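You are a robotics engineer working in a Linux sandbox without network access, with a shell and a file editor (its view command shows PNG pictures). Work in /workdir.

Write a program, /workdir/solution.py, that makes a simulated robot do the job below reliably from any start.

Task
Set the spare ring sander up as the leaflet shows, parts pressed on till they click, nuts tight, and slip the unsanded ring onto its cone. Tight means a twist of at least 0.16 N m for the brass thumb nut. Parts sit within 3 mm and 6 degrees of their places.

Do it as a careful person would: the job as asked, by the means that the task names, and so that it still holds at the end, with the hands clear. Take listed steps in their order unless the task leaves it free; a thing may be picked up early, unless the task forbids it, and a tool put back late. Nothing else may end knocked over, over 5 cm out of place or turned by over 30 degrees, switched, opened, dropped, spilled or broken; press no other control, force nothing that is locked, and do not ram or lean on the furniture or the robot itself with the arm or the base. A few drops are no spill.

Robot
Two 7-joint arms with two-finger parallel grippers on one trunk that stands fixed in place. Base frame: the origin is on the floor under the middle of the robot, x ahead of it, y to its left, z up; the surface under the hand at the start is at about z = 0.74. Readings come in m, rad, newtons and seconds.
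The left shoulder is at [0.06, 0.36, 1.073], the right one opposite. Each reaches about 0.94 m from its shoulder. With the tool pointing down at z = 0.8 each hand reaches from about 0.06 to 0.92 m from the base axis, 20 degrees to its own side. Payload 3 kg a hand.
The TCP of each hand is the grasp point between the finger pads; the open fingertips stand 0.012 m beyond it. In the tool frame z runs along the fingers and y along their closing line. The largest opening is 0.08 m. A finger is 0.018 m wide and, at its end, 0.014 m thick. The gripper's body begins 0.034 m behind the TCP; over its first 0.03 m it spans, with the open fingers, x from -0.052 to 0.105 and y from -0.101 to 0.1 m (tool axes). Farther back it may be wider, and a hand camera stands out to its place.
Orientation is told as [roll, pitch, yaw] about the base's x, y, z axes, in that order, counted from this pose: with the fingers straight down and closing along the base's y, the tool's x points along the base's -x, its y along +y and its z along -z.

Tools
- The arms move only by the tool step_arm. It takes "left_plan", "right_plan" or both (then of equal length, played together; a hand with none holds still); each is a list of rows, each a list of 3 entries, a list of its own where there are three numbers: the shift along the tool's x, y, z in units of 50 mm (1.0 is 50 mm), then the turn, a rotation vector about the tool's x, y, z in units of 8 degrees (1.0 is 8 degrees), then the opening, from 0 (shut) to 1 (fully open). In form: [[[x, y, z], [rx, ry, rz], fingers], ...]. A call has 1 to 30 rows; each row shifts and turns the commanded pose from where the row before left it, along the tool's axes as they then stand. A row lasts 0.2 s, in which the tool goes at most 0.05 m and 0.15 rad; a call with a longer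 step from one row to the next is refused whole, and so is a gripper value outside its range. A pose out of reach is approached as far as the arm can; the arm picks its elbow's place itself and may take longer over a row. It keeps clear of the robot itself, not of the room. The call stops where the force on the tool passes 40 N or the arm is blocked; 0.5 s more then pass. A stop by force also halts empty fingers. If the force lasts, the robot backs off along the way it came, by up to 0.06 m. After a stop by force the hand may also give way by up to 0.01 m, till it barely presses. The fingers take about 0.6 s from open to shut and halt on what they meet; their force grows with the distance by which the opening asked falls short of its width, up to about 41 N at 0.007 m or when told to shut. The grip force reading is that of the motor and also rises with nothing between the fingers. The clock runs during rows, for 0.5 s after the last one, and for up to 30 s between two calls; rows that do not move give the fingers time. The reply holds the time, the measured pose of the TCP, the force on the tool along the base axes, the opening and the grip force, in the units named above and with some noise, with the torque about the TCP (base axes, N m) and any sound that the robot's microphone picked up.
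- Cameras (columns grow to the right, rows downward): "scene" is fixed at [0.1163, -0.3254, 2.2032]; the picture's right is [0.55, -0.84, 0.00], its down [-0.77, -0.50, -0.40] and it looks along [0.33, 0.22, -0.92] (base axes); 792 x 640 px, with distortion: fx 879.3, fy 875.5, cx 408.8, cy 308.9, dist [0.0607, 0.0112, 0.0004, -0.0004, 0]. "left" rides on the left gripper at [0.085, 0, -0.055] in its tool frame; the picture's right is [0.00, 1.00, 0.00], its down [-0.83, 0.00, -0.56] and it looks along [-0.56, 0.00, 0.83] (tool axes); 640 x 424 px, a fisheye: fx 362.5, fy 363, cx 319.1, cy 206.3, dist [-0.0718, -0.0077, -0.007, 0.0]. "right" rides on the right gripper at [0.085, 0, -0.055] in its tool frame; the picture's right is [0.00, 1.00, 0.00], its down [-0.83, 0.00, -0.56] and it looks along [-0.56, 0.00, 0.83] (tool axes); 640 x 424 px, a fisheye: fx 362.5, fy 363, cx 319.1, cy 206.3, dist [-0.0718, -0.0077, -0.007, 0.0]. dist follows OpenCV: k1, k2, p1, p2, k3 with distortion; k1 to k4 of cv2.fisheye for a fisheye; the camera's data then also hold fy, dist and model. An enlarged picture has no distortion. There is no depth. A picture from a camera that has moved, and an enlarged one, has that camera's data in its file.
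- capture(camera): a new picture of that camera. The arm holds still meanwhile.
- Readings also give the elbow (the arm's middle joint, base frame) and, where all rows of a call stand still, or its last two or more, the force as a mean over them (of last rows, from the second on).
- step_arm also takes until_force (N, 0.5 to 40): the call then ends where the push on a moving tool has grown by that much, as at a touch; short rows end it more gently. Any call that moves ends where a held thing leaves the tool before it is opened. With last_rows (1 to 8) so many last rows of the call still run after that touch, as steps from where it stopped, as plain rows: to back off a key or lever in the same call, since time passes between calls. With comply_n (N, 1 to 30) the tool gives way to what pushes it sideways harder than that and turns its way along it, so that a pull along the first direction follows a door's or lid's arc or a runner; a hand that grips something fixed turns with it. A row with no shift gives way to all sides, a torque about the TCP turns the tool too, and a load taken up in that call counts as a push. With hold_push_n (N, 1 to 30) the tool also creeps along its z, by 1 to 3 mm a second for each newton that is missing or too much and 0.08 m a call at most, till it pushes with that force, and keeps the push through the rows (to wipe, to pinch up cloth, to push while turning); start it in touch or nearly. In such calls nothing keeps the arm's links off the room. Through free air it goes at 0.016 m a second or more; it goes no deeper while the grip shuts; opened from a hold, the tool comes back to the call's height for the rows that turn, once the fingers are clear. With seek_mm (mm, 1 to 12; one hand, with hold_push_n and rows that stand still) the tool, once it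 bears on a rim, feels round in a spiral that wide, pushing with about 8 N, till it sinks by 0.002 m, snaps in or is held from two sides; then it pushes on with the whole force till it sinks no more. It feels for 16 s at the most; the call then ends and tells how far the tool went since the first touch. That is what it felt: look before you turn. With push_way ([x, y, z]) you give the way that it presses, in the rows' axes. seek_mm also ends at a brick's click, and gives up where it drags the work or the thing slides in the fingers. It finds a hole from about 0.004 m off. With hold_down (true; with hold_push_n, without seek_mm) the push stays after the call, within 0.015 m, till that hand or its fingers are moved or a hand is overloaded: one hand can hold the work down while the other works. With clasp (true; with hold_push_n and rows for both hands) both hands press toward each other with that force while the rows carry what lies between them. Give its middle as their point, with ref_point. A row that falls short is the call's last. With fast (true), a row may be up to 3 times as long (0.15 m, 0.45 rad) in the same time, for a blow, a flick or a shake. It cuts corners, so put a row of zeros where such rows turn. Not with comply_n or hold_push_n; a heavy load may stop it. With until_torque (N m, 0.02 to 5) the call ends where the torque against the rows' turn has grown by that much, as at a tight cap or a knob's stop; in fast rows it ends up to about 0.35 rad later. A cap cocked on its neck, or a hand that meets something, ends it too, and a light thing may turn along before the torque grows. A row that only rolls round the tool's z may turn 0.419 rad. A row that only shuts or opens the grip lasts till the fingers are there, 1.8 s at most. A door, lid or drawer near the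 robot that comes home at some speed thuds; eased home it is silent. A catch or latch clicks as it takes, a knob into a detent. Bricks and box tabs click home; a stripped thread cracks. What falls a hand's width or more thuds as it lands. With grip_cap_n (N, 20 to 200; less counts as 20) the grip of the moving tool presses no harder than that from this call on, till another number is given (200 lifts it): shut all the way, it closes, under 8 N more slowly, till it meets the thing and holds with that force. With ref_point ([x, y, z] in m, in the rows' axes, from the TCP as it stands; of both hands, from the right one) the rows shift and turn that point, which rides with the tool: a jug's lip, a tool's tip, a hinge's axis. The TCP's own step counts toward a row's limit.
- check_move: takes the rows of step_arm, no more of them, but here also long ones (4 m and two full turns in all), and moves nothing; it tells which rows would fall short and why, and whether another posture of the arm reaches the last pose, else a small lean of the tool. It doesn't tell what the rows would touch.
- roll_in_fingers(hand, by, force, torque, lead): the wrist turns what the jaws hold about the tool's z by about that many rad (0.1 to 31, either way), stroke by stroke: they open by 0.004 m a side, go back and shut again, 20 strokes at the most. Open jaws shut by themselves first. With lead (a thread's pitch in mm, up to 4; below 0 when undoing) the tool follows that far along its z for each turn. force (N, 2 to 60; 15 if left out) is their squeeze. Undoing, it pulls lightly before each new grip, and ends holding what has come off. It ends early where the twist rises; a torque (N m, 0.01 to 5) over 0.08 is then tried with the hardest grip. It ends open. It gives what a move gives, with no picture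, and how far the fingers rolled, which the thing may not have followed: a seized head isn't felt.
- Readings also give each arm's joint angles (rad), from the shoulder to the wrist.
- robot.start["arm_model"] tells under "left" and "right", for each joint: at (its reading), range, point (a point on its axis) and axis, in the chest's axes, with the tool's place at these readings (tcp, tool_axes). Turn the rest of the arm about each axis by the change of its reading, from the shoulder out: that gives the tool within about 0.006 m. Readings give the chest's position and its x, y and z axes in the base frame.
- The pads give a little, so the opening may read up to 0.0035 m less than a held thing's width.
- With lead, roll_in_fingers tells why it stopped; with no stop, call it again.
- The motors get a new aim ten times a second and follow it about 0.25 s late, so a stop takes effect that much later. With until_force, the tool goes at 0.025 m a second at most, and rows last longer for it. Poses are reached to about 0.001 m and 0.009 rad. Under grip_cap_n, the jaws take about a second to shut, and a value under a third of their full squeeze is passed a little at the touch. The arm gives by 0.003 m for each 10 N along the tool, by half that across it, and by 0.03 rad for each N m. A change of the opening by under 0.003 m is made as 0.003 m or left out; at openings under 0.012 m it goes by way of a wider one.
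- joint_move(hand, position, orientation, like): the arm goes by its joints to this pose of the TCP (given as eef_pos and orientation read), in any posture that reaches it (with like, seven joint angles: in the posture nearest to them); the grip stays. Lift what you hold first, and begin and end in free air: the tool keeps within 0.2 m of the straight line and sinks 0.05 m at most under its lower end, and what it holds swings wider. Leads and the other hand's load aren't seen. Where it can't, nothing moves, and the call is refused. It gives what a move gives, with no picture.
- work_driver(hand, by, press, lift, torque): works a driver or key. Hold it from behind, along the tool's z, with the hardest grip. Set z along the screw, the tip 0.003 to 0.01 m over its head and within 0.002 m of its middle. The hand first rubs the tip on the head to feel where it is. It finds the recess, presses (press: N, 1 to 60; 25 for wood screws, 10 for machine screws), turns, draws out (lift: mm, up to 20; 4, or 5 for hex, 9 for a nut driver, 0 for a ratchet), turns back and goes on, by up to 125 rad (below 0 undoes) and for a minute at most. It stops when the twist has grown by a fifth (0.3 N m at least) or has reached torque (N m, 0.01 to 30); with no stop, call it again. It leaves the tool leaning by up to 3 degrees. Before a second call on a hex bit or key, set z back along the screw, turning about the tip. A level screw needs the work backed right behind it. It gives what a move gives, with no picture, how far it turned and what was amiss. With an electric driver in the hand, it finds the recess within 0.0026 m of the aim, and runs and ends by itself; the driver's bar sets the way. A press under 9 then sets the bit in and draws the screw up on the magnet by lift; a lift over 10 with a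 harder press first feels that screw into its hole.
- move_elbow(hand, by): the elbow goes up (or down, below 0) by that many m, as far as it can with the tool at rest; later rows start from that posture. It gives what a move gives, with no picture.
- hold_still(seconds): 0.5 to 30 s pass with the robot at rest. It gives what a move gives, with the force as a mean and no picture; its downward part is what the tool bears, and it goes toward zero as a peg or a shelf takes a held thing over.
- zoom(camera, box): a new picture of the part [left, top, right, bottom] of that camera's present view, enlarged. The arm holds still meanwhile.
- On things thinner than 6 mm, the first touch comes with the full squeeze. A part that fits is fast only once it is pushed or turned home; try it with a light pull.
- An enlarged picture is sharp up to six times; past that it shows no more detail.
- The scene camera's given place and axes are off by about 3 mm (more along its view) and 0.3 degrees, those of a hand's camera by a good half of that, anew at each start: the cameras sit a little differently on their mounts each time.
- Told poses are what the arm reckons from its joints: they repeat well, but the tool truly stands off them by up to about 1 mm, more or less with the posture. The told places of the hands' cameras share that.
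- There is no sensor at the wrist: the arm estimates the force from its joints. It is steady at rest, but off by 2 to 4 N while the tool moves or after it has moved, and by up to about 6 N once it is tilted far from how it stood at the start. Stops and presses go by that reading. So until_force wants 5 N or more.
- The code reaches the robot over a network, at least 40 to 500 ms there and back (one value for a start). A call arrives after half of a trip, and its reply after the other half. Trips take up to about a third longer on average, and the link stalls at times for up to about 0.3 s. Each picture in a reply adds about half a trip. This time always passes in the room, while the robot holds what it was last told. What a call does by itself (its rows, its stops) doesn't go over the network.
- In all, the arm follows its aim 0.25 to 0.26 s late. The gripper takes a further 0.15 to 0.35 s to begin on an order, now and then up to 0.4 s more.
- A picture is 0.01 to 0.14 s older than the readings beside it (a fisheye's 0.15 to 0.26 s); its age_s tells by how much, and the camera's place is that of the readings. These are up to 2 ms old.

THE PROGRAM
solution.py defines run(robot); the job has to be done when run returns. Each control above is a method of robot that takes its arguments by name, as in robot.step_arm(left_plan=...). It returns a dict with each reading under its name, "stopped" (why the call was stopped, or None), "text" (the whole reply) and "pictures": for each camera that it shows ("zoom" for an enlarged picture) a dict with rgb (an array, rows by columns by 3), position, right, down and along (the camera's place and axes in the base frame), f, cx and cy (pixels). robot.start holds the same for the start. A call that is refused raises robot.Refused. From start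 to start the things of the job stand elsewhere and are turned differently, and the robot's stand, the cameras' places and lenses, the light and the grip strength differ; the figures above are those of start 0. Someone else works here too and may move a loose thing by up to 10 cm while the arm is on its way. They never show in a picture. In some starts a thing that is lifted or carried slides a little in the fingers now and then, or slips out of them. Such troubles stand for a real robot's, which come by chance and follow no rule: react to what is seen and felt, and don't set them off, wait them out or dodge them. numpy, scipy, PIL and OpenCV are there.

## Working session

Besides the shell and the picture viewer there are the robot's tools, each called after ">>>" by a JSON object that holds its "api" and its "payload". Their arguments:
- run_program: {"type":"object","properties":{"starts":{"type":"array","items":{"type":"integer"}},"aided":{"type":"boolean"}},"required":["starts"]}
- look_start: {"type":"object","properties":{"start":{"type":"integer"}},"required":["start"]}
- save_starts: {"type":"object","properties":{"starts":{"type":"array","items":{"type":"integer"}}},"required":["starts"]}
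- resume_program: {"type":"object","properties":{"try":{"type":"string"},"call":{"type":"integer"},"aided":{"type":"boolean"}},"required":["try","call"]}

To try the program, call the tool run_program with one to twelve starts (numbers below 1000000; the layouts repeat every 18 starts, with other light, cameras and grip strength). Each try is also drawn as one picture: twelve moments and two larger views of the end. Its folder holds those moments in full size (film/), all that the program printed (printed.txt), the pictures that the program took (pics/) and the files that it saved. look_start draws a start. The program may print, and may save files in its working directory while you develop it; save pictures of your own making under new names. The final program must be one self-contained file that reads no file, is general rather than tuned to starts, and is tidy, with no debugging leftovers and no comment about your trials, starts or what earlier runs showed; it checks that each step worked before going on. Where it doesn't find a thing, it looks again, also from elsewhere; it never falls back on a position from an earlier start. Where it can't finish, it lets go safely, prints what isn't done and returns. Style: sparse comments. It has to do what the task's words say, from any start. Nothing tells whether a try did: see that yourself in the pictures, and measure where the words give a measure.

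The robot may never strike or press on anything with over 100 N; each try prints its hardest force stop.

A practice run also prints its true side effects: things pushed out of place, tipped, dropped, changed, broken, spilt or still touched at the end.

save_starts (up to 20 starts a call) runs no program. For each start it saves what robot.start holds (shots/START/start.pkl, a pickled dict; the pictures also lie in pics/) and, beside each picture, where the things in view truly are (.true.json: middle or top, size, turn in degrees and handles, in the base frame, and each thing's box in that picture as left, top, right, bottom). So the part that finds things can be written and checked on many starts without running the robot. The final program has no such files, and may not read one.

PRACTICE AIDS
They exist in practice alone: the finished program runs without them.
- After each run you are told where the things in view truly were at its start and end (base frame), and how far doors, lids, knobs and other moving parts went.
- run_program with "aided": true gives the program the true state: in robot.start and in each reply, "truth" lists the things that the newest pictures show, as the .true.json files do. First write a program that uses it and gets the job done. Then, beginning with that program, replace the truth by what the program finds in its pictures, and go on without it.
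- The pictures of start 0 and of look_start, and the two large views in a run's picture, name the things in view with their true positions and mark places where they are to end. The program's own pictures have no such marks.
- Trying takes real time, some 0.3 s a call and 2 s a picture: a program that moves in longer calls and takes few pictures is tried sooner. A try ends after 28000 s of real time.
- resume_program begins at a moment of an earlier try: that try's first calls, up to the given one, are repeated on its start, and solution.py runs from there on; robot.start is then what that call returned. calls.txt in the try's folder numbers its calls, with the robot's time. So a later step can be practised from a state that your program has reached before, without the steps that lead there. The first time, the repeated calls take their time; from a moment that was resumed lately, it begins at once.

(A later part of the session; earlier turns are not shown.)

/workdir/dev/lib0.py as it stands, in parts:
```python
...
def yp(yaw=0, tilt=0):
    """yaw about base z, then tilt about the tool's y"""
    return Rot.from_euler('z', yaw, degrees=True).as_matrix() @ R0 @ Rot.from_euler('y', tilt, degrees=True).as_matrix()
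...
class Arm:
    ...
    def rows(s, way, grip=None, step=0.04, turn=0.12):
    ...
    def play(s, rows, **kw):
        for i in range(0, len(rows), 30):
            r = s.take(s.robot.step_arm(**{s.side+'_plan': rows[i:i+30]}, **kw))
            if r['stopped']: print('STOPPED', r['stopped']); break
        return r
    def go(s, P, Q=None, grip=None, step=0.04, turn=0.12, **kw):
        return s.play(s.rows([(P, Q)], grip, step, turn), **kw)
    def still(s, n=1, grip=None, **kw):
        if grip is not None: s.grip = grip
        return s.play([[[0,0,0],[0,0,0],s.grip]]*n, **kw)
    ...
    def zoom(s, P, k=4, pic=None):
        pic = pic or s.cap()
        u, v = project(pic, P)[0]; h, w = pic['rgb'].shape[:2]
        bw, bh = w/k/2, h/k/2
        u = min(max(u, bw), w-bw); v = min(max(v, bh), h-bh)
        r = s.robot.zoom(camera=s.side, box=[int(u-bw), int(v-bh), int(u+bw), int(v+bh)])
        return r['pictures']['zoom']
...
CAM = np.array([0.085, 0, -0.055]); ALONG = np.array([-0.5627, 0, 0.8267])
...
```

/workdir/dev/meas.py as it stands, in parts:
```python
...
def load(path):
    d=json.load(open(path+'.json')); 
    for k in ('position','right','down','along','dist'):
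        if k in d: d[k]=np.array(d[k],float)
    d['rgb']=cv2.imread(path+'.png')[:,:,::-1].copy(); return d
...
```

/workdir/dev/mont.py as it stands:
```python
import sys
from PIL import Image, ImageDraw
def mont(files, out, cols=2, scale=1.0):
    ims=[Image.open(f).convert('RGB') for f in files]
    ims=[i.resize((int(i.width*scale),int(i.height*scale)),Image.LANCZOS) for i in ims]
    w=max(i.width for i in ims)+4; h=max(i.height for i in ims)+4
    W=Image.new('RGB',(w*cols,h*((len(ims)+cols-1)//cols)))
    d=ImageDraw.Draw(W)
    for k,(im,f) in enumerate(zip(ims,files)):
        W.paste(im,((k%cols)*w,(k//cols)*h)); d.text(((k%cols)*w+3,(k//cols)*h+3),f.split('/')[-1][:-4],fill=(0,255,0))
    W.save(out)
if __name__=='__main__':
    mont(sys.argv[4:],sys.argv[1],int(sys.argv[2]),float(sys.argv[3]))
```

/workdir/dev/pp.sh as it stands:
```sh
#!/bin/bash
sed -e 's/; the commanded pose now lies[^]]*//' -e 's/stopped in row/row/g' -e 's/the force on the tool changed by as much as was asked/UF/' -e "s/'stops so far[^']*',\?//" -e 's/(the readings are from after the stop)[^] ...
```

```bash
cd /workdir; for s in 5 7 11; do echo == $s; dev/pp.sh runs/009_start$s/printed.txt 230 | head -42; done; ls runs/009_start5 runs/009_start5/pics
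```

```text
== 5
[0.737 0.    0.   ] 60.0
steel taper shut W24 t=9.4 p=[0.5615, -0.0322, 0.7698] F=[0.6, 1.3, 1.2] op=0.0218 g=49.0 stop=None []
held W28 t=10.5 p=[0.5616, -0.0322, 0.7698] F=[1.2, 1.9, 1.5] op=0.0218 g=48.6 stop=None []
pre W47 t=14.6 p=[0.7356, -0.1502, 0.837] F=[1.4, -0.6, -1.2] op=0.0218 g=48.7 stop=None []
[([0.736, -0.195, 0.827], -86.0, 90)]
touch W58 t=16.4 p=[0.7369, -0.1408, 0.8373] F=[0.9, 0.7, -0.5] op=0.0218 g=49.0 stop=row 5 (right hand): UF ["row 5 (right hand): UF"]
  along 0.1401
push12 W68 t=18.7 p=[0.7372, -0.1223, 0.8379] F=[-3.3, -12.5, 1.0] op=0.0218 g=49.2 stop=None []
  along 0.12160000000000001
push20 W79 t=21.0 p=[0.7372, -0.1221, 0.8379] F=[-5.3, -19.7, 1.7] op=0.0218 g=48.7 stop=None []
  along 0.12140000000000001
clear W90 t=24.2 p=[0.7364, -0.1317, 0.8931] F=[1.2, 0.1, 0.6] op=0.0347 g=0.1 stop=None []
[('unsanded ring', [0.562, -0.38, 0.759], 90.0, 90), ('steel taper', [0.737, -0.168, 0.826], 89.0, 92), ('sandpaper cone', [0.562, -0.23, 0.761], 90.0, 90), ('brass clamp ring', [0.562, -0.325, 0.762], -180.0, 90)]
sandpaper cone shut W106 t=29.6 p=[0.5628, -0.1849, 0.7682] F=[-1.1, 0.7, 1.1] op=0.0263 g=16.2 stop=None []
held W111 t=30.7 p=[0.5628, -0.1849, 0.7682] F=[-1.1, 0.8, 1.1] op=0.0263 g=15.9 stop=None []
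pre W128 t=34.5 p=[0.7379, -0.2512, 0.8356] F=[0.4, -0.2, 1.0] op=0.0263 g=16.2 stop=None []
[([0.737, -0.296, 0.829], 12.0, 90)]
touch W156 t=40.8 p=[0.7371, -0.147, 0.8343] F=[0.8, 0.1, 0.0] op=0.0266 g=17.9 stop=None []
  along 0.14709999999999998
push8 W169 t=43.1 p=[0.7373, -0.1456, 0.834] F=[-0.1, -7.9, 0.7] op=0.0266 g=17.7 stop=None []
  along 0.1457
clear W178 t=45.8 p=[0.7372, -0.1515, 0.8935] F=[-0.2, 0.8, -0.1] op=0.0385 g=0.0 stop=None []
[('unsanded ring', [0.562, -0.38, 0.759], 90.0, 90), ('steel taper', [0.737, -0.168, 0.826], 95.0, 92), ('sandpaper cone', [0.737, -0.192, 0.825], 93.0, 92), ('brass clamp ring', [0.562, -0.325, 0.762], -180.0, 90)]
brass clamp ring shut W193 t=51.6 p=[0.5618, -0.3302, 0.7668] F=[0.3, 0.7, 1.8] op=0.0275 g=49.2 stop=None []
held W197 t=52.6 p=[0.5618, -0.3302, 0.7668] F=[0.3, 0.7, 1.8] op=0.0275 g=48.9 stop=None []
pre W213 t=56.6 p=[0.7367, -0.2787, 0.8327] F=[-0.2, -0.7, 0.1] op=0.0275 g=48.8 stop=None []
[([0.737, -0.273, 0.828], 168.0, 90)]
touch W240 t=63.4 p=[0.7369, -0.1654, 0.8327] F=[0.4, -0.6, -0.1] op=0.0275 g=49.0 stop=None []
  along 0.1602
push8 W253 t=65.7 p=[0.7375, -0.165, 0.8321] F=[-0.1, -7.6, 0.1] op=0.0275 g=48.9 stop=None []
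  along 0.15980000000000003
push14 W262 t=67.9 p=[0.7379, -0.1646, 0.832] F=[0.2, -14.0, 0.5] op=0.0275 g=48.9 stop=None []
  along 0.15940000000000001
push20 W271 t=70.2 p=[0.7376, -0.1623, 0.8318] F=[-3.5, -19.3, 1.7] op=0.0275 g=49.0 stop=None ['heard: snap, snap']
  along 0.15710000000000002
push29 W284 t=72.5 p=[0.7374, -0.1519, 0.8313] F=[-3.1, -24.5, -0.8] op=0.0277 g=49.1 stop=None []
  along 0.14670000000000002
clear W298 t=75.7 p=[0.7361, -0.1373, 0.8926] F=[0.8, -0.6, 0.9] op=0.0396 g=0.0 stop=None []
[('unsanded ring', [0.562, -0.38, 0.759], 90.0, 90), ('steel taper', [0.738, -0.168, 0.826], 62.0, 92), ('sandpaper cone', [0.738, -0.19, 0.825], 21.0, 92), ('brass clamp ring', [0.738, -0.158, 0.826], 98.0, 92)]
unsanded ring shut W311 t=81.1 p=[0.5627, -0.3847, 0.7674] F=[-1.5, 0.7, 1.5] op=0.0214 g=48.8 stop=None []
held W315 t=82.2 p=[0.5627, -0.3847, 0.7674] F=[-1.5, 0.7, 1.6] op=0.0214 g=49.4 stop=None []
pre W330 t=86.1 p=[0.7378, -0.2789, 0.8358] F=[0.6, -0.5, -0.3] op=0.0214 g=48.6 stop=None []
== 7
[0.737 0.05  0.   ] -140.0
steel taper shut W23 t=9.2 p=[0.5625, 0.0186, 0.7707] F=[-0.2, 0.6, -0.2] op=0.0217 g=43.3 stop=None []
held W28 t=10.2 p=[0.5625, 0.0186, 0.7707] F=[-0.2, 0.6, -0.2] op=0.0217 g=43.0 stop=None []
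pre W46 t=14.1 p=[0.7373, -0.0999, 0.8374] F=[-0.3, -0.5, -3.0] op=0.0217 g=42.9 stop=None []
[([0.737, -0.146, 0.826], 74.0, 90)]
touch W55 t=15.8 p=[0.737, -0.0904, 0.8378] F=[-1.5, -0.8, -3.3] op=0.0217 g=42.9 stop=row 5 (right hand): UF ["row 5 (right hand): UF"]
  along 0.14049999999999999
push12 W65 t=18.0 p=[0.7375, -0.0901, 0.8379] F=[-7.0, -11.3, 0.4] op=0.0217 g=42.9 stop=None []
  along 0.1402
push20 W72 t=20.2 p=[0.7375, -0.0893, 0.837] F=[-8.6, -20.1, -0.2] op=0.0219 g=42.7 stop=None []
  along 0.1394
clear W82 t=23.2 p=[0.7375, -0.0988, 0.8947] F=[-0.5, -0.7, -1.9] op=0.0349 g=0.0 stop=None []
[('unsanded ring', [0.562, -0.33, 0.759], 90.0, 90), ('steel taper', [0.739, -0.143, 0.748], 165.0, 95), ('sandpaper cone', [0.562, -0.18, 0.761], 90.0, 90), ('brass clamp ring', [0.562, -0.275, 0.762], -180.0, 90)]
sandpaper cone shut W99 t=28.8 p=[0.5625, -0.1551, 0.7688] F=[-0.9, 1.2, -1.1] op=0.0206 g=20.2 stop=None []
held W103 t=29.8 p=[0.5622, -0.1549, 0.7687] F=[-1.0, 1.2, -1.2] op=0.0206 g=21.0 stop=None []
pre W119 t=33.5 p=[0.7369, -0.2221, 0.8353] F=[-0.5, 0.1, -1.3] op=0.0199 g=18.1 stop=None []
[([0.737, -0.244, 0.829], 82.0, 91)]
touch W144 t=39.6 p=[0.7373, -0.1153, 0.8344] F=[-2.0, -1.2, -0.8] op=0.0199 g=17.8 stop=None []
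  along 0.1654
push8 W154 t=41.8 p=[0.737, -0.0955, 0.8346] F=[-0.5, 0.7, -1.5] op=0.0199 g=18.5 stop=None []
  along 0.14559999999999998
push16 W165 t=44.0 p=[0.7377, -0.0776, 0.8347] F=[-4.3, -15.7, 0.9] op=0.0206 g=20.4 stop=None []
  along 0.12769999999999998
clear W176 t=46.6 p=[0.7362, -0.0803, 0.8938] F=[-0.1, -0.3, -2.0] op=0.0385 g=0.1 stop=None []
[('unsanded ring', [0.562, -0.33, 0.759], 90.0, 90), ('steel taper', [0.739, -0.143, 0.748], 163.0, 95), ('sandpaper cone', [0.768, -0.092, 0.75], -159.0, 97), ('brass clamp ring', [0.562, -0.275, 0.762], -180.0, 90)]
brass clamp ring shut W189 t=51.5 p=[0.5616, -0.2792, 0.7678] F=[-1.2, 0.8, -0.5] op=0.0276 g=43.0 stop=None []
held W193 t=52.5 p=[0.5616, -0.2792, 0.7678] F=[-1.2, 0.6, -0.5] op=0.0276 g=42.9 stop=None []
pre W206 t=56.9 p=[0.7359, -0.2276, 0.8342] F=[1.4, 0.5, -1.9] op=0.0276 g=42.7 stop=None []
[([0.736, -0.223, 0.829], 107.0, 90)]
touch W231 t=63.7 p=[0.7362, -0.1151, 0.8351] F=[-1.4, -0.2, -0.2] op=0.0276 g=42.4 stop=None []
  along 0.1609
push8 W240 t=65.9 p=[0.7358, -0.0896, 0.835] F=[-0.1, 1.1, -1.1] op=0.0276 g=43.4 stop=None []
  along 0.13540000000000002
push14 W248 t=68.0 p=[0.7373, -0.0774, 0.8365] F=[-4.0, -14.3, 2.6] op=0.0276 g=42.7 stop=None []
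  along 0.1232
push20 W256 t=70.2 p=[0.7381, -0.0769, 0.8366] F=[-7.1, -20.9, 3.7] op=0.0276 g=42.7 stop=None []
  along 0.1227
push29 W263 t=72.4 p=[0.7383, -0.0763, 0.8361] F=[-9.3, -29.6, 4.1] op=0.0276 g=43.0 stop=None []
  along 0.12210000000000001
clear W268 t=74.6 p=[0.7358, -0.0629, 0.894] F=[-0.3, 0.9, -1.4] op=0.0396 g=0.1 stop=None []
[('unsanded ring', [0.562, -0.33, 0.759], 90.0, 90), ('steel taper', [0.738, -0.143, 0.748], 149.0, 95), ('sandpaper cone', [0.768, -0.092, 0.75], -164.0, 97), ('brass clamp ring', [0.711, -0.028, 0.744], 173.0, 0)]
unsanded ring shut W285 t=81.7 p=[0.5625, -0.3331, 0.7677] F=[0.5, 0.8, -0.2] op=0.0219 g=17.1 stop=None []
== 11
[0.787 0.1   0.   ] 175.0
shut W24 t=9.7 p=[0.8491, 0.4299, 0.7698] F=[0.5, -0.3, 0.0] op=0.047 g=42.9 stop=None []
above studs W52 t=16.9 p=[0.7872, 0.0992, 0.9903] F=[0.6, -1.0, -1.0] op=0.047 g=42.8 stop=None []
touch W69 t=20.9 p=[0.7868, 0.0996, 0.9316] F=[0.9, -0.7, 1.8] op=0.047 g=42.6 stop=row 17 (left hand): UF ["row 17 (left hand): UF"]
at W87 t=29.2 p=[0.4608, 0.264, 0.7563] F=[0.3, -1.9, -0.3] op=0.036 g=0.0 stop=None []
shut W92 t=30.4 p=[0.4599, 0.2648, 0.7564] F=[1.3, -1.4, -0.3] op=0.0224 g=43.4 stop=None []
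above stud W136 t=37.5 p=[0.7868, 0.1371, 0.9751] F=[-0.2, -0.2, -0.1] op=0.0224 g=43.7 stop=None []
touch W145 t=39.6 p=[0.7868, 0.1366, 0.9662] F=[0.2, -0.9, 1.1] op=0.0224 g=43.3 stop=row 7 (left hand): UF ["row 7 (left hand): UF"]
[([0.787, 0.137, 0.958], -5.0, 0), ([0.731, 0.321, 0.748], 125.0, 0)]
grip W157 t=42.7 p=[0.7868, 0.1366, 0.9661] F=[-0.1, -0.8, 0.9] op=0.0228 g=16.2 stop=None []
turn W178 t=45.9 p=[0.7874, 0.1366, 0.9654] F=[-0.1, -2.5, 1.3] op=0.0228 g=16.8 stop=None []
back W191 t=50.4 p=[0.7866, 0.1368, 0.9654] F=[0.2, -1.2, 0.0] op=0.0318 g=0.0 stop=None []
[([0.787, 0.137, 0.957], 57.0, 0), ([0.731, 0.321, 0.748], 125.0, 0)]
grip W197 t=52.0 p=[0.7869, 0.137, 0.9655] F=[0.2, -0.7, 1.8] op=0.0228 g=16.6 stop=None []
turn W213 t=55.2 p=[0.7869, 0.1368, 0.9644] F=[0.9, -0.9, 4.4] op=0.0228 g=16.9 stop=None []
back W225 t=59.8 p=[0.7864, 0.1371, 0.9639] F=[1.1, 0.0, 0.3] op=0.0318 g=0.0 stop=None []
grip W230 t=61.5 p=[0.7869, 0.137, 0.9639] F=[1.3, -0.8, -0.4] op=0.023 g=15.8 stop=None []
turn W247 t=64.8 p=[0.7868, 0.1369, 0.9631] F=[0.9, -1.1, 2.3] op=0.0228 g=21.0 stop=None []
back W259 t=69.5 p=[0.787, 0.1371, 0.9618] F=[1.0, 0.4, -0.4] op=0.0318 g=0.1 stop=None []
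grip W264 t=70.9 p=[0.7869, 0.1369, 0.9625] F=[0.3, -0.2, -0.6] op=0.0232 g=17.1 stop=None []
turn W279 t=74.1 p=[0.7869, 0.1368, 0.9617] F=[1.7, -0.5, 1.8] op=0.0228 g=21.2 stop=None []
back W290 t=79.0 p=[0.7869, 0.1367, 0.9615] F=[0.7, -0.5, 0.3] op=0.0318 g=0.1 stop=None []
grip W293 t=80.4 p=[0.7868, 0.1369, 0.9615] F=[0.6, -0.2, 0.0] op=0.0232 g=16.7 stop=None []
turn W309 t=83.6 p=[0.7872, 0.1368, 0.9605] F=[0.8, -0.8, 3.6] op=0.0228 g=20.7 stop=None []
back W321 t=88.4 p=[0.7868, 0.137, 0.9596] F=[1.6, -1.0, -0.6] op=0.0318 g=0.1 stop=None []
grip W326 t=90.2 p=[0.787, 0.1368, 0.9601] F=[0.7, -1.1, -1.3] op=0.0232 g=16.5 stop=None []
turn W343 t=93.5 p=[0.787, 0.1368, 0.9592] F=[1.6, -1.6, 1.7] op=0.0228 g=20.1 stop=None []
back W351 t=97.9 p=[0.7874, 0.1373, 0.9579] F=[0.4, -1.0, 0.9] op=0.0318 g=0.1 stop=None []
[([0.787, 0.137, 0.953], -1.0, 0), ([0.731, 0.321, 0.748], 125.0, 0)]
roll 0.2 W557 t=165.3 p=[0.7871, 0.1373, 0.9573] F=[0.3, -1.4, -0.8] op=0.036 g=0.1 stop=the twist at the wrist rose to the torque asked for ['fingers rolled: 11.816', 'strokes: 9', 'stopped: the twist at the wrist rose to the tor
[([0.787, 0.137, 0.952], -2.0, 0), ([0.731, 0.321, 0.748], 125.0, 0)]
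roll 0.2 W667 t=195.6 p=[0.7869, 0.1375, 0.9566] F=[-0.2, -1.4, 0.6] op=0.037 g=0.0 stop=the twist at the wrist rose to the torque asked for ['fingers rolled: 5.445', 'strokes: 4', 'stopped: the twist at the wrist rose to the torq
[([0.787, 0.137, 0.952], -4.0, 0), ([0.731, 0.321, 0.748], 125.0, 0)]
roll 0.3 W807 t=237.3 p=[0.7871, 0.1373, 0.9567] F=[0.8, -0.5, 0.2] op=0.0368 g=0.1 stop=the twist at the wrist rose to the torque asked for ['fingers rolled: 6.754', 'strokes: 5', 'stopped: the twist at the wrist rose to the torq
[([0.787, 0.137, 0.952], -4.0, 0), ([0.731, 0.321, 0.748], 125.0, 0)]
roll 0.45 W1027 t=300.5 p=[0.7869, 0.137, 0.9567] F=[0.9, -0.8, -0.3] op=0.0356 g=0.1 stop=None ['fingers rolled: 9.529', 'strokes: 8']
[([0.787, 0.137, 0.952], -8.0, 0), ([0.731, 0.321, 0.748], 125.0, 0)]
roll 0.7 W1173 t=348.4 p=[0.7872, 0.1377, 0.9567] F=[1.7, -1.2, -0.5] op=0.0358 g=0.2 stop=it turns too hard, or the strokes slip, at about 0.64 N m ['fingers rolled: 5.672', 'strokes: 6', 'stopped: it turns too hard, or the strok
[([0.787, 0.137, 0.952], -14.0, 0), ([0.731, 0.321, 0.748], 125.0, 0)]
runs/009_start5:
calls.txt
film
film.png
pics
printed.txt
solution.py
start_dump.json

runs/009_start5/pics:
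000_left.json
000_left.png
000_right.json
000_right.png
000_scene.json
000_scene.png
010_zoom.json
010_zoom.png
018_right.json
018_right.png
026_zoom.json
026_zoom.png
033_right.json
033_right.png
043_zoom.json
043_zoom.png
054_right.json
054_right.png
062_zoom.json
062_zoom.png
068_right.json
068_right.png
071_zoom.json
071_zoom.png
```

View /workdir/runs/009_start5/film.png

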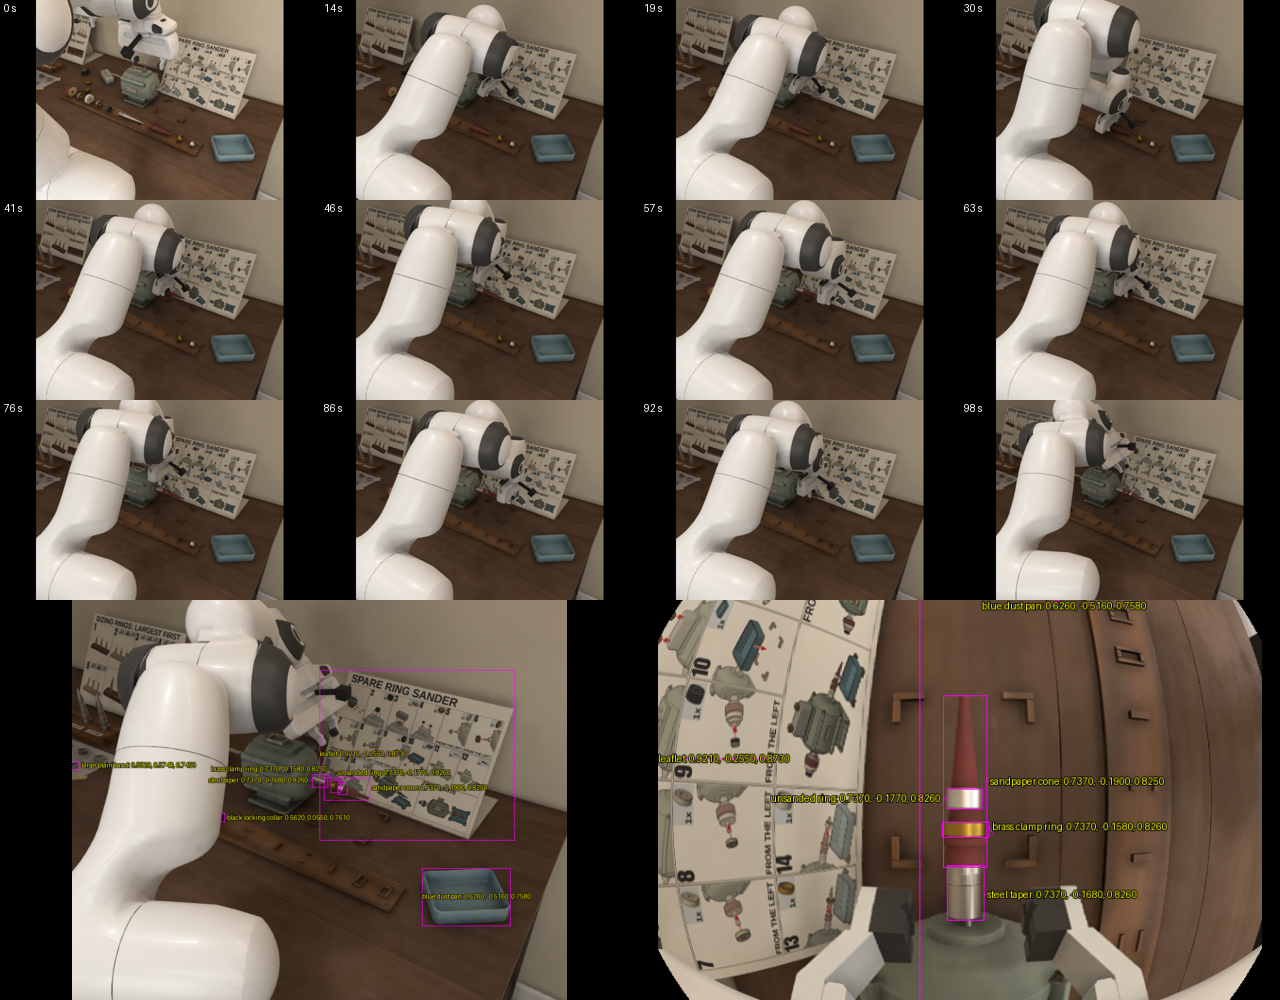

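```bash
cd /workdir
python - <<'EOF'
import pickle, numpy as np
np.set_printoptions(precision=4,suppress=True,linewidth=160)
s=pickle.load(open('/workdir/shots/0/start.pkl','rb'))
print([k for k in s])
am=s['arm_model']
for k,v in am.items():
    print(k)
    if isinstance(v,dict):
        for kk,vv in v.items(): print('  ',kk,vv)
    else: print(v)
for i in range(18):
    s=pickle.load(open(f'/workdir/shots/{i}/start.pkl','rb'))
    p=s['pictures']['scene']
    print(i,s['chest position'],s['left_eef_pos'],s['right_eef_pos'],np.round(p['position'],2),np.round(p['along'],2),round(p['f']),round(s['pictures']['left']['f']))
EOF
python dev/mont.py /tmp/m.png 4 0.5 $(for i in 1 2 3 4 6 8 9 10 12 13 14 16; do echo shots/$i/pics/000_left.png; done)
```

```text
['stopped', 'text', 'time_s', 'left_eef_pos', 'left_orientation', 'left_ft_force', 'left_ft_torque', 'left_opening', 'left_gripper_force', 'left_joint angles', 'left_elbow', 'right_eef_pos', 'right_orientation', 'right_ft_force', 'right_ft_torque', 'right_opening', 'right_gripper_force', 'right_joint angles', 'right_elbow', 'chest position', 'chest axes', 'pictures', 'arm_model']
left
   at [0.13369, 0.08273, 0.0548, 1.93819, -0.00436, 1.1205, 0.19164]
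   range [[-2.86234, 2.86234], [-1.72788, 1.72788], [-2.86234, 2.86234], [0.10472, 3.03687], [-2.86234, 2.86234], [-0.57596, 3.12414], [-3.64774, 2.07694]]
   point [[0.06, 0.36, 0.0], [0.06, 0.36, 0.0], [0.0859, 0.3565, 0.3149], [0.1666, 0.3411, 0.3081], [0.5415, 0.2692, 0.2154], [0.5415, 0.2692, 0.2154], [0.6279, 0.2525, 0.1084]]
   axis [[0.0, 0.0, -1.0], [0.1334, 0.9911, 0.0], [-0.0819, 0.011, -0.9966], [0.1873, 0.9823, -0.0045], [-0.8842, 0.1706, 0.4349], [0.1892, 0.9819, -0.0006], [-0.0002, 0.0006, 1.0]]
   slides [False, False, False, False, False, False, False]
   tcp [0.6279, 0.2524, 0.0084]
   tool_axes [[-1.0, -0.0013, -0.0002], [-0.0013, 1.0, -0.0006], [0.0002, -0.0006, -1.0]]
right
   at [0.12846, -0.1323, 0.10297, 2.08392, 0.01484, 1.18909, 0.22515]
   range [[-2.86234, 2.86234], [-1.72788, 1.72788], [-2.86234, 2.86234], [0.10472, 3.03687], [-2.86234, 2.86234], [-0.57596, 3.12414], [-3.64774, 2.07694]]
   point [[0.06, -0.36, 0.0], [0.06, -0.36, 0.0], [0.0187, -0.3653, 0.3132], [0.0983, -0.3465, 0.3241], [0.4753, -0.2589, 0.2576], [0.4753, -0.2589, 0.2576], [0.5611, -0.2393, 0.1506]]
   axis [[0.0, 0.0, 1.0], [-0.1281, 0.9918, 0.0], [-0.1308, -0.0169, 0.9913], [-0.2285, 0.9735, -0.0136], [0.9047, 0.2071, -0.3724], [-0.2231, 0.9748, 0.0002], [0.0001, 0.0003, -1.0]]
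   slides [False, False, False, False, False, False, False]
   tcp [0.5611, -0.2393, 0.0506]
   tool_axes [[-1.0, 0.0002, -0.0001], [0.0002, 1.0, 0.0003], [0.0001, 0.0003, -1.0]]
0 [0.0001, 0.0, 1.0731] [0.6279, 0.2525, 1.0814] [0.561, -0.2392, 1.1237] [ 0.12 -0.33  2.2 ] [ 0.33  0.22 -0.92] 879 362
1 [0.0, 0.0001, 1.073] [0.5576, -0.0202, 1.1461] [0.4631, -0.5117, 1.1449] [ 0.43 -1.11  1.5 ] [ 0.22  0.75 -0.62] 766 362
2 [-0.0, 0.0002, 1.0728] [0.6159, 0.2719, 1.083] [0.5322, -0.1161, 1.134] [ 0.18 -0.19  2.29] [ 0.31  0.16 -0.94] 879 362
3 [0.0, 0.0001, 1.0731] [0.5434, 0.1486, 1.0901] [0.5383, -0.3137, 1.147] [-0.03 -1.05  1.61] [ 0.51  0.68 -0.52] 879 362
4 [0.0001, 0.0001, 1.073] [0.553, 0.1909, 1.1304] [0.6402, -0.2554, 1.0914] [ 0.11 -0.76  1.51] [ 0.59  0.54 -0.6 ] 750 362
5 [-0.0, -0.0001, 1.073] [0.6207, 0.1888, 1.1313] [0.4736, -0.2457, 1.1194] [-0.12 -0.68  1.48] [ 0.7   0.45 -0.55] 820 362
6 [0.0, 0.0, 1.0729] [0.4768, 0.2494, 1.0911] [0.4889, -0.1997, 1.1563] [ 0.26 -1.03  1.77] [ 0.3   0.71 -0.64] 879 362
7 [0.0, -0.0003, 1.0729] [0.4909, 0.2088, 1.153] [0.5409, -0.2309, 1.084] [-0.03  0.66  1.48] [ 0.65 -0.51 -0.57] 817 362
8 [-0.0, -0.0001, 1.0729] [0.4811, 0.3032, 1.1167] [0.5486, -0.1703, 1.0945] [ 0.22 -0.76  1.51] [ 0.43  0.67 -0.6 ] 736 362
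9 [0.0001, 0.0002, 1.0731] [0.6269, 0.296, 1.0904] [0.6461, -0.263, 1.1292] [ 0.25 -0.94  1.26] [ 0.39  0.83 -0.4 ] 762 362
10 [-0.0, -0.0001, 1.073] [0.6167, 0.1835, 1.1552] [0.5165, -0.2637, 1.1355] [ 0.15 -0.91  1.21] [ 0.49  0.8  -0.35] 713 362
11 [0.0001, 0.0001, 1.073] [0.4992, 0.2728, 1.1067] [0.5631, -0.1454, 1.1204] [0.34 0.72 2.06] [ 0.22 -0.46 -0.86] 816 362
12 [0.0, -0.0002, 1.073] [0.4999, 0.1887, 1.1807] [0.4715, -0.2115, 1.1757] [ 0.17 -0.87  1.48] [ 0.47  0.69 -0.55] 705 362
13 [0.0001, 0.0, 1.0731] [0.6699, 0.1933, 1.1597] [0.5895, -0.2382, 1.1295] [ 0.05 -0.83  1.48] [ 0.55  0.64 -0.54] 678 362
14 [-0.0, 0.0001, 1.0729] [0.5896, 0.2333, 1.0786] [0.6171, -0.3271, 1.1169] [0.27 0.8  1.16] [ 0.37 -0.88 -0.3 ] 818 362
15 [-0.0003, -0.0001, 1.073] [0.5664, 0.2946, 1.1854] [0.5027, -0.1798, 1.1733] [ 0.09 -0.68  1.67] [ 0.52  0.49 -0.69] 778 362
16 [0.0, -0.0, 1.0732] [0.5263, 0.2072, 1.1077] [0.583, -0.2688, 1.1827] [ 0.14 -0.93  1.12] [ 0.54  0.81 -0.22] 673 362
17 [-0.0001, 0.0, 1.0729] [0.4873, 0.1912, 1.174] [0.4954, -0.2336, 1.0947] [ 0.34 -0.9   1.61] [ 0.31  0.67 -0.68] 738 362
```

View /tmp/m.png

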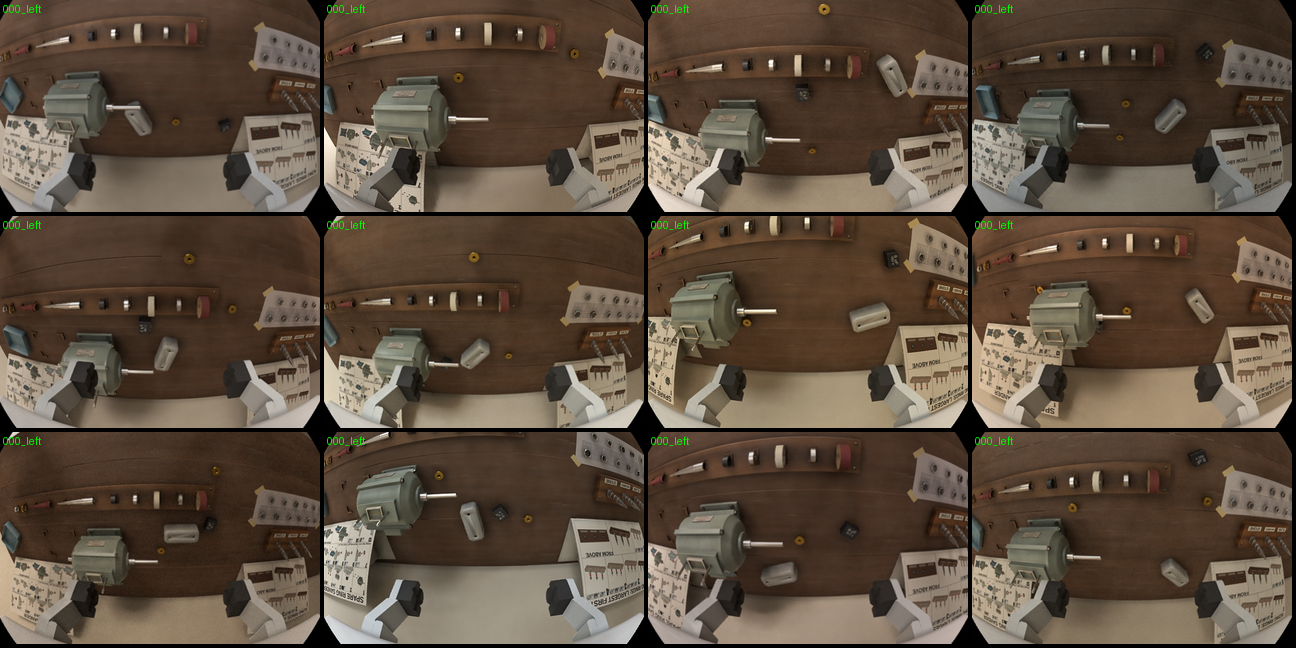

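```bash
cd /workdir; cat > dev/e8.py <<'EOF'
T0=time.time()
def run(robot):
    L, Rr = Arm(robot,'left'), Arm(robot,'right')
    known={}
    def log(r,tag):
        out=[]
        for t in r.get('truth',[]):
            c=np.array(t['centre']); k=t['name']
            if not any(np.linalg.norm(c-o)<0.0025 for o in known.get(k,[])):
                if k in known: out.append((k,t['centre'],t['yaw'],t['tilt']))
                known.setdefault(k,[]).append(c)
        if out: print('t',r.get('time_s'),tag,out)
        return r
    log(robot.start,'start')
    def view(a,C,yaw,tilt):
        R=yp(yaw,tilt); a.go(np.array(C)-R@CAM,R,step=0.049,turn=0.148); a.still(1)
        r=log(robot.capture(camera=a.side),'view'); return r
    Rr.go([0.4,-0.5,1.15],yp(0))
    view(L,[0.58,0.08,1.22],0,25); r=view(L,[0.62,0.35,1.2],0,25)
    for g in (1,0.3,0):
        L.still(1,grip=g); L.still(1); print('L open',L.opening)
        if g==1:
            robot.zoom(camera='left',box=[100,220,260,380]); robot.zoom(camera='left',box=[380,220,540,380])
        else: robot.zoom(camera='left',box=[219,200,419,400])
    L.go([0.4,0.5,1.15],yp(0),grip=1)
    view(Rr,[0.58,-0.08,1.22],0,25); view(Rr,[0.62,-0.4,1.2],0,25)
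    for g in (1,0.3,0):
        Rr.still(1,grip=g); Rr.still(1); print('R open',Rr.opening)
        if g==1:
            robot.zoom(camera='right',box=[100,220,260,380]); robot.zoom(camera='right',box=[380,220,540,380])
        else: robot.zoom(camera='right',box=[219,200,419,400])
    Rr.go([0.4,-0.5,1.15],yp(0),grip=1)
    log(robot.capture(camera='scene'),'scene')
    d=known['emery drum'][0]; F=np.array([d[0]+0.175,d[1]-0.305,0]); print(F,'W',time.time()-T0)
    for k in ('black capacitor','capacitor cover','brass thumb nut'):
        for c in list(known.get(k,[])):
            c=c.copy(); c[0]=min(c[0],0.78)
            L.go([c[0],c[1],1.0],yp(0)); log(L.r,'over '+k)
            if np.hypot(*(c-F)[:2])>0.25: L.go([c[0],c[1],0.84]); log(robot.capture(camera='left'),'at '+k); L.go([c[0],c[1],1.0])
    a=L
    for name,c,w in (('steel flange',[0,0.245,0.7645],0.033),('emery drum',[0,0.305,0.7745],0.053),('hard felt wheel',[0,0.18,0.7715],0.047),('steel flange',[0,0.12,0.7645],0.033),('black locking collar',[0,0.055,0.761],0.026)):
        R=yp(-90,0); c=np.array(c)+[F[0]-0.175,F[1],0]; g=c.copy(); g[2]=max(g[2]+0.002,0.768)
        a.play(a.rows([([g[0],g[1],0.92],R),(g+[0,0,0.03],R)],grip=min(1,(w+0.016)/0.08)))
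        log(robot.capture(camera='left'),'over '+name)
        a.go(g,R); a.still(1,grip=0); op=a.opening
        def rel(tag):
            ts=[t for t in a.r.get('truth',[]) if t['name']==name]
            if not ts: return print(tag,'none')
            t=min(ts,key=lambda t:np.linalg.norm(t['centre']-a.p))
            print(name,tag,'t',a.r['time_s'],'rel',np.round((t['centre']-a.p)*1000),t['tilt'],'op',a.opening,a.r['stopped'],[l for l in a.r['text'].split('\n') if 'heard' in l])
            known[name].append(np.array(t['centre']))
        rel('shut')
        a.go(g+[0,0,0.08],R); rel('up')
        a.go(F+[-0.02,0.26,0.87],R); rel('carried')
        a.go(g+[0,0,0.06],R); rel('back')
        a.go(g+[0,0,0.001],R,step=0.02); rel('down')
        a.still(1,grip=min(1,(w+0.016)/0.08)); a.go(g+[0,0,0.1],R)
    a.go([0.55,0.3,1.1],yp(0,20)); log(robot.capture(camera='left'),'end'); print('W',time.time()-T0)
EOF
cat dev/lib0.py dev/e8.py > solution.py
```

```text
(no output)
```

>>> {"api": "run_program", "payload": {"starts": [18,19,20,21,22,23,24,25,26,27,28,29], "aided": true}}

```text
start 18: the program ran to its end; ended at 136 s after 101 calls; force stops 0; side effects: none; picture: runs/010_start18/film.png
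truly, at the start (base frame, m): blue dust pan middle [0.694, -0.442, 0.758], turned -9.0 degrees; unsanded ring middle [0.562, -0.33, 0.759], turned 90.0 degrees; steel flange middle [0.562, 0.17, 0.765], turned -90.0 degrees; emery drum middle [0.562, 0.355, 0.774], turned -90.0 degrees; hard felt wheel middle [0.562, 0.23, 0.772], turned -90.0 degrees; steel flange middle [0.562, 0.295, 0.765], turned -90.0 degrees; capacitor cover middle [0.794, 0.223, 0.761], turned 61.0 degrees; steel taper middle [0.562, -0.027, 0.76], turned -118.0 degrees; sandpaper cone middle [0.562, -0.18, 0.761], turned 90.0 degrees; brass clamp ring middle [0.562, -0.275, 0.762], turned -180.0 degrees; black locking collar middle [0.562, 0.105, 0.761], turned 0.0 degrees; black capacitor middle [0.82, 0.389, 0.753], turned -22.0 degrees; brass thumb nut middle [0.723, 0.422, 0.748], turned 116.0 degrees; brass thumb nut middle [0.367, 0.169, 0.748], turned 14.0 degrees
truly, at the end (base frame, m): blue dust pan middle [0.694, -0.442, 0.758], turned -9.0 degrees; unsanded ring middle [0.562, -0.33, 0.759], turned 90.0 degrees; steel flange middle [0.562, 0.17, 0.765], turned -179.0 degrees; emery drum middle [0.562, 0.355, 0.775], turned 0.0 degrees; hard felt wheel middle [0.562, 0.23, 0.772], turned -179.0 degrees; steel flange middle [0.563, 0.295, 0.765], turned -180.0 degrees; capacitor cover middle [0.794, 0.223, 0.761], turned 61.0 degrees; steel taper middle [0.562, -0.027, 0.76], turned -118.0 degrees; sandpaper cone middle [0.562, -0.18, 0.761], turned 90.0 degrees; brass clamp ring middle [0.562, -0.275, 0.762], turned -180.0 degrees; black locking collar middle [0.563, 0.105, 0.761], turned -180.0 degrees; black capacitor middle [0.82, 0.389, 0.753], turned -22.0 degrees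; brass thumb nut middle [0.723, 0.422, 0.748], turned 116.0 degrees; brass thumb nut middle [0.367, 0.169, 0.748], turned 14.0 degrees
t 0.0 start [('steel flange', [0.562, 0.295, 0.765], -90.0, 90), ('brass thumb nut', [0.367, 0.169, 0.748], 14.0, 0)]
L open 0.08
L open 0.0238
L open 0.0
R open 0.08
R open 0.0238
R open 0.0
[0.737 0.05  0.   ] W 125.92982316017151
t None at black capacitor [('leaflet', [0.936, 0.79, 0.873], -90.0, 0)]
steel flange shut t 66.8 rel [ 0. -0. -2.] 90 op 0.0328 None []
steel flange up t 68.2 rel [-0. -1. -4.] 90 op 0.0328 None []
steel flange carried t 69.7 rel [-0. -1. -3.] 90 op 0.0328 None []
steel flange back t 71.5 rel [-0. -1. -3.] 90 op 0.0328 None []
steel flange down t 72.9 rel [ 0.  0. -3.] 90 op 0.0328 None []
emery drum shut t 80.5 rel [-1. -1. -2.] 90 op 0.0523 None []
emery drum up t 81.8 rel [ 0.  0. -2.] 90 op 0.0523 None []
emery drum carried t 83.5 rel [-0. -1. -2.] 90 op 0.0523 None []
emery drum back t 85.3 rel [ 0. -1. -2.] 90 op 0.0523 None []
emery drum down t 86.6 rel [-0. -0. -1.] 90 op 0.0523 None []
hard felt wheel shut t 94.7 rel [-0. -0. -1.] 90 op 0.0464 None []
hard felt wheel up t 96.0 rel [-0. -1. -2.] 90 op 0.0464 None []
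hard felt wheel carried t 97.9 rel [ 0. -0. -3.] 90 op 0.0464 None []
hard felt wheel back t 99.6 rel [ 0.  0. -1.] 90 op 0.0464 None []
hard felt wheel down t 101.0 rel [-0. -1. -2.] 90 op 0.0464 None []
steel flange shut t 108.0 rel [ 0.  0. -3.] 90 op 0.0328 None []
steel flange up t 109.1 rel [ 0.  1. -3.] 90 op 0.0328 None []
steel flange carried t 111.0 rel [ 0.  1. -3.] 90 op 0.0328 None []
steel flange back t 113.0 rel [-0.  0. -3.] 90 op 0.0328 None []
steel flange down t 114.3 rel [-0.  0. -4.] 90 op 0.0328 None []
black locking collar shut t 121.9 rel [-0.  0. -7.] 90 op 0.025 None []
black locking collar up t 123.3 rel [-0.  0. -7.] 90 op 0.025 None []
black locking collar carried t 125.4 rel [-0.  0. -7.] 90 op 0.025 None []
black locking collar back t 127.5 rel [ 0. -0. -7.] 90 op 0.025 None []
black locking collar down t 128.9 rel [ 1. -0. -7.] 90 op 0.025 None []
W 437.01985120773315

start 19: the program ran to its end; ended at 120 s after 101 calls; force stops 2, the hardest at 40 N; side effects: none; picture: runs/010_start19/film.png
truly, at the start (base frame, m): blue dust pan middle [0.734, -0.635, 0.758], turned 124.0 degrees; unsanded ring middle [0.562, -0.63, 0.759], turned 90.0 degrees; steel flange middle [0.562, -0.13, 0.765], turned -90.0 degrees; emery drum middle [0.562, 0.055, 0.774], turned -90.0 degrees; hard felt wheel middle [0.562, -0.07, 0.772], turned -90.0 degrees; steel flange middle [0.562, -0.005, 0.765], turned -90.0 degrees; capacitor cover middle [0.83, -0.084, 0.761], turned 24.0 degrees; steel taper middle [0.562, -0.327, 0.76], turned -118.0 degrees; sandpaper cone middle [0.562, -0.48, 0.761], turned 90.0 degrees; brass clamp ring middle [0.562, -0.575, 0.762], turned -180.0 degrees; black locking collar middle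 [0.562, -0.195, 0.761], turned 0.0 degrees; black capacitor middle [0.867, 0.204, 0.753], turned 113.0 degrees; brass thumb nut middle [0.847, 0.033, 0.748], turned 73.0 degrees; brass thumb nut middle [0.414, -0.279, 0.748], turned 17.0 degrees
truly, at the end (base frame, m): blue dust pan middle [0.734, -0.635, 0.758], turned 124.0 degrees; unsanded ring middle [0.562, -0.63, 0.759], turned 90.0 degrees; steel flange middle [0.561, -0.13, 0.765], turned -179.0 degrees; emery drum middle [0.561, 0.055, 0.775], turned 0.0 degrees; hard felt wheel middle [0.563, -0.07, 0.772], turned 0.0 degrees; steel flange middle [0.562, -0.005, 0.765], turned 0.0 degrees; capacitor cover middle [0.83, -0.084, 0.761], turned 24.0 degrees; steel taper middle [0.562, -0.327, 0.76], turned -118.0 degrees; sandpaper cone middle [0.562, -0.48, 0.761], turned 90.0 degrees; brass clamp ring middle [0.562, -0.575, 0.762], turned -180.0 degrees; black locking collar middle [0.631, -0.148, 0.747], turned -115.0 degrees; black capacitor middle [0.867, 0.204, 0.753], turned 113.0 degrees; brass thumb nut middle [0.847, 0.033, 0.748], turned 73.0 degrees; brass thumb nut middle [0.414, -0.279, 0.748], turned 17.0 degrees; large plain band middle [0.552, 0.324, 0.745], turned -50.0 degrees; largest turquoise ring middle [0.612, 0.298, 0.746], turned -66.0 degrees
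open 0.0241
L open 0.0
R open 0.0801
R open 0.024
R open 0.0
[ 0.737 -0.25   0.   ] W 110.74095702171326
steel flange shut t 57.8 rel [-0. -1. -2.] 90 op 0.0326 None []
steel flange up t 59.0 rel [ 0. -1. -2.] 90 op 0.0326 None []
steel flange carried t 60.5 rel [-0. -1. -2.] 90 op 0.0326 None []
steel flange back t 62.0 rel [-0. -1. -2.] 90 op 0.0326 None []
steel flange down t 63.4 rel [ 0. -1. -3.] 90 op 0.0326 None []
emery drum shut t 69.9 rel [ 0. -0. -1.] 90 op 0.0524 None []
emery drum up t 71.1 rel [ 1.  0. -1.] 90 op 0.0524 None []
emery drum carried t 72.7 rel [ 0.  0. -1.] 90 op 0.0524 None []
emery drum back t 74.2 rel [ 0. -0. -1.] 90 op 0.0524 None []
emery drum down t 75.4 rel [-0.  0. -1.] 90 op 0.0524 None []
hard felt wheel shut t 82.4 rel [ 0. -0. -1.] 90 op 0.0462 None []
hard felt wheel up t 83.6 rel [-0. -0. -2.] 90 op 0.0462 None []
hard felt wheel carried t 85.2 rel [-0.  0. -1.] 90 op 0.0462 None []
hard felt wheel back t 86.9 rel [ 0.  1. -2.] 90 op 0.0462 None []
hard felt wheel down t 88.2 rel [ 0.  0. -2.] 90 op 0.0462 None []
steel flange shut t 94.9 rel [ 0. -1. -3.] 90 op 0.0328 None []
steel flange up t 95.9 rel [-0. -0. -4.] 90 op 0.0328 None []
steel flange carried t 97.6 rel [ 0. -0. -4.] 90 op 0.0328 None []
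steel flange back t 99.4 rel [ 0.  0. -3.] 90 op 0.0328 None []
steel flange down t 100.6 rel [ 0. -0. -4.] 90 op 0.0328 None []
black locking collar shut t 107.5 rel [ 0. -1. -7.] 90 op 0.0247 None []
black locking collar up t 108.5 rel [ 1. -1. -7.] 90 op 0.0247 None []
black locking collar carried t 110.4 rel [ 1.  0. -7.] 90 op 0.0247 None []
STOPPED stopped in row 7 (left hand): the force on the tool passed its limit at 40 N (the readings are from after the stop); the commanded pose is now the measured one
black locking collar back t 112.6 rel [ 0.  0. -8.] 91 op 0.0247 stopped in row 7 (left hand): the force on the tool passed its limit at 40 N (the readings are from after the stop); the commanded pose is now the measured one []
STOPPED stopped in row 3 (left hand): the force on the tool passed its limit at 40 N (the readings are from after the stop); the commanded pose is now the measured one
black locking collar down t 113.6 rel [ 0. -0. -7.] 92 op 0.0247 stopped in row 3 (left hand): the force on the tool passed its limit at 40 N (the readings are from after the stop); the commanded pose is now the measured one []
t None end [('black locking collar', [0.631, -0.148, 0.747], -115.0, 0)]
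W 410.7465250492096

start 20: the program ran to its end; ended at 149 s after 97 calls; force stops 0; side effects: none; picture: runs/010_start20/film.png
truly, at the start (base frame, m): blue dust pan middle [0.769, -0.367, 0.758], turned 77.0 degrees; unsanded ring middle [0.612, -0.28, 0.759], turned 90.0 degrees; steel flange middle [0.612, 0.22, 0.765], turned -90.0 degrees; emery drum middle [0.612, 0.405, 0.774], turned -90.0 degrees; hard felt wheel middle [0.612, 0.28, 0.772], turned -90.0 degrees; steel flange middle [0.612, 0.345, 0.765], turned -90.0 degrees; capacitor cover middle [0.458, 0.301, 0.761], turned 73.0 degrees; steel taper middle [0.612, 0.023, 0.76], turned -118.0 degrees; sandpaper cone middle [0.612, -0.13, 0.761], turned 90.0 degrees; brass clamp ring middle [0.612, -0.225, 0.762], turned -180.0 degrees; black locking collar middle [0.612, 0.155, 0.761], turned 0.0 degrees; brass thumb nut middle [0.722, 0.212, 0.748], turned -177.0 degrees; brass thumb nut middle [0.648, 0.493, 0.748], turned 1.0 degrees
truly, at the end (base frame, m): blue dust pan middle [0.769, -0.367, 0.758], turned 77.0 degrees; unsanded ring middle [0.612, -0.28, 0.759], turned 90.0 degrees; steel flange middle [0.612, 0.22, 0.765], turned 180.0 degrees; emery drum middle [0.61, 0.405, 0.775], turned -180.0 degrees; hard felt wheel middle [0.611, 0.28, 0.772], turned -179.0 degrees; steel flange middle [0.611, 0.345, 0.765], turned -180.0 degrees; capacitor cover middle [0.458, 0.301, 0.761], turned 73.0 degrees; steel taper middle [0.612, 0.023, 0.76], turned -118.0 degrees; sandpaper cone middle [0.612, -0.13, 0.761], turned 90.0 degrees; brass clamp ring middle [0.612, -0.225, 0.762], turned -180.0 degrees; black locking collar middle [0.612, 0.155, 0.761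], turned -180.0 degrees; brass thumb nut middle [0.722, 0.212, 0.748], turned -177.0 degrees; brass thumb nut middle [0.648, 0.493, 0.748], turned 1.0 degrees
t 0.0 start [('steel flange', [0.612, 0.345, 0.765], -90.0, 90), ('brass thumb nut', [0.648, 0.493, 0.748], 1.0, 0)]
L open 0.0801
L open 0.0241
L open 0.0
R open 0.0801
R open 0.0241
R open 0.0
[0.787 0.1   0.   ] W 139.8093900680542
steel flange shut t 69.8 rel [-1. -1. -3.] 90 op 0.0325 None []
steel flange up t 71.2 rel [ 0. -0. -4.] 90 op 0.0325 None []
steel flange carried t 72.8 rel [-0. -1. -3.] 90 op 0.0325 None []
steel flange back t 74.7 rel [-1. -0. -3.] 90 op 0.0325 None []
steel flange down t 76.2 rel [ 0. -1. -3.] 90 op 0.0325 None []
emery drum shut t 84.4 rel [-0. -0. -0.] 90 op 0.0524 None []
emery drum up t 85.9 rel [ 0. -0. -1.] 90 op 0.0524 None []
emery drum carried t 87.8 rel [ 0. -1. -1.] 90 op 0.0524 None []
emery drum back t 89.6 rel [ 0.  0. -1.] 90 op 0.0524 None []
emery drum down t 91.0 rel [-0. -1. -0.] 90 op 0.0524 None []
hard felt wheel shut t 99.6 rel [ 0. -1. -0.] 90 op 0.0462 None []
hard felt wheel up t 101.0 rel [ 0. -1. -1.] 90 op 0.0462 None []
hard felt wheel carried t 102.9 rel [-0. -1. -2.] 90 op 0.0462 None []
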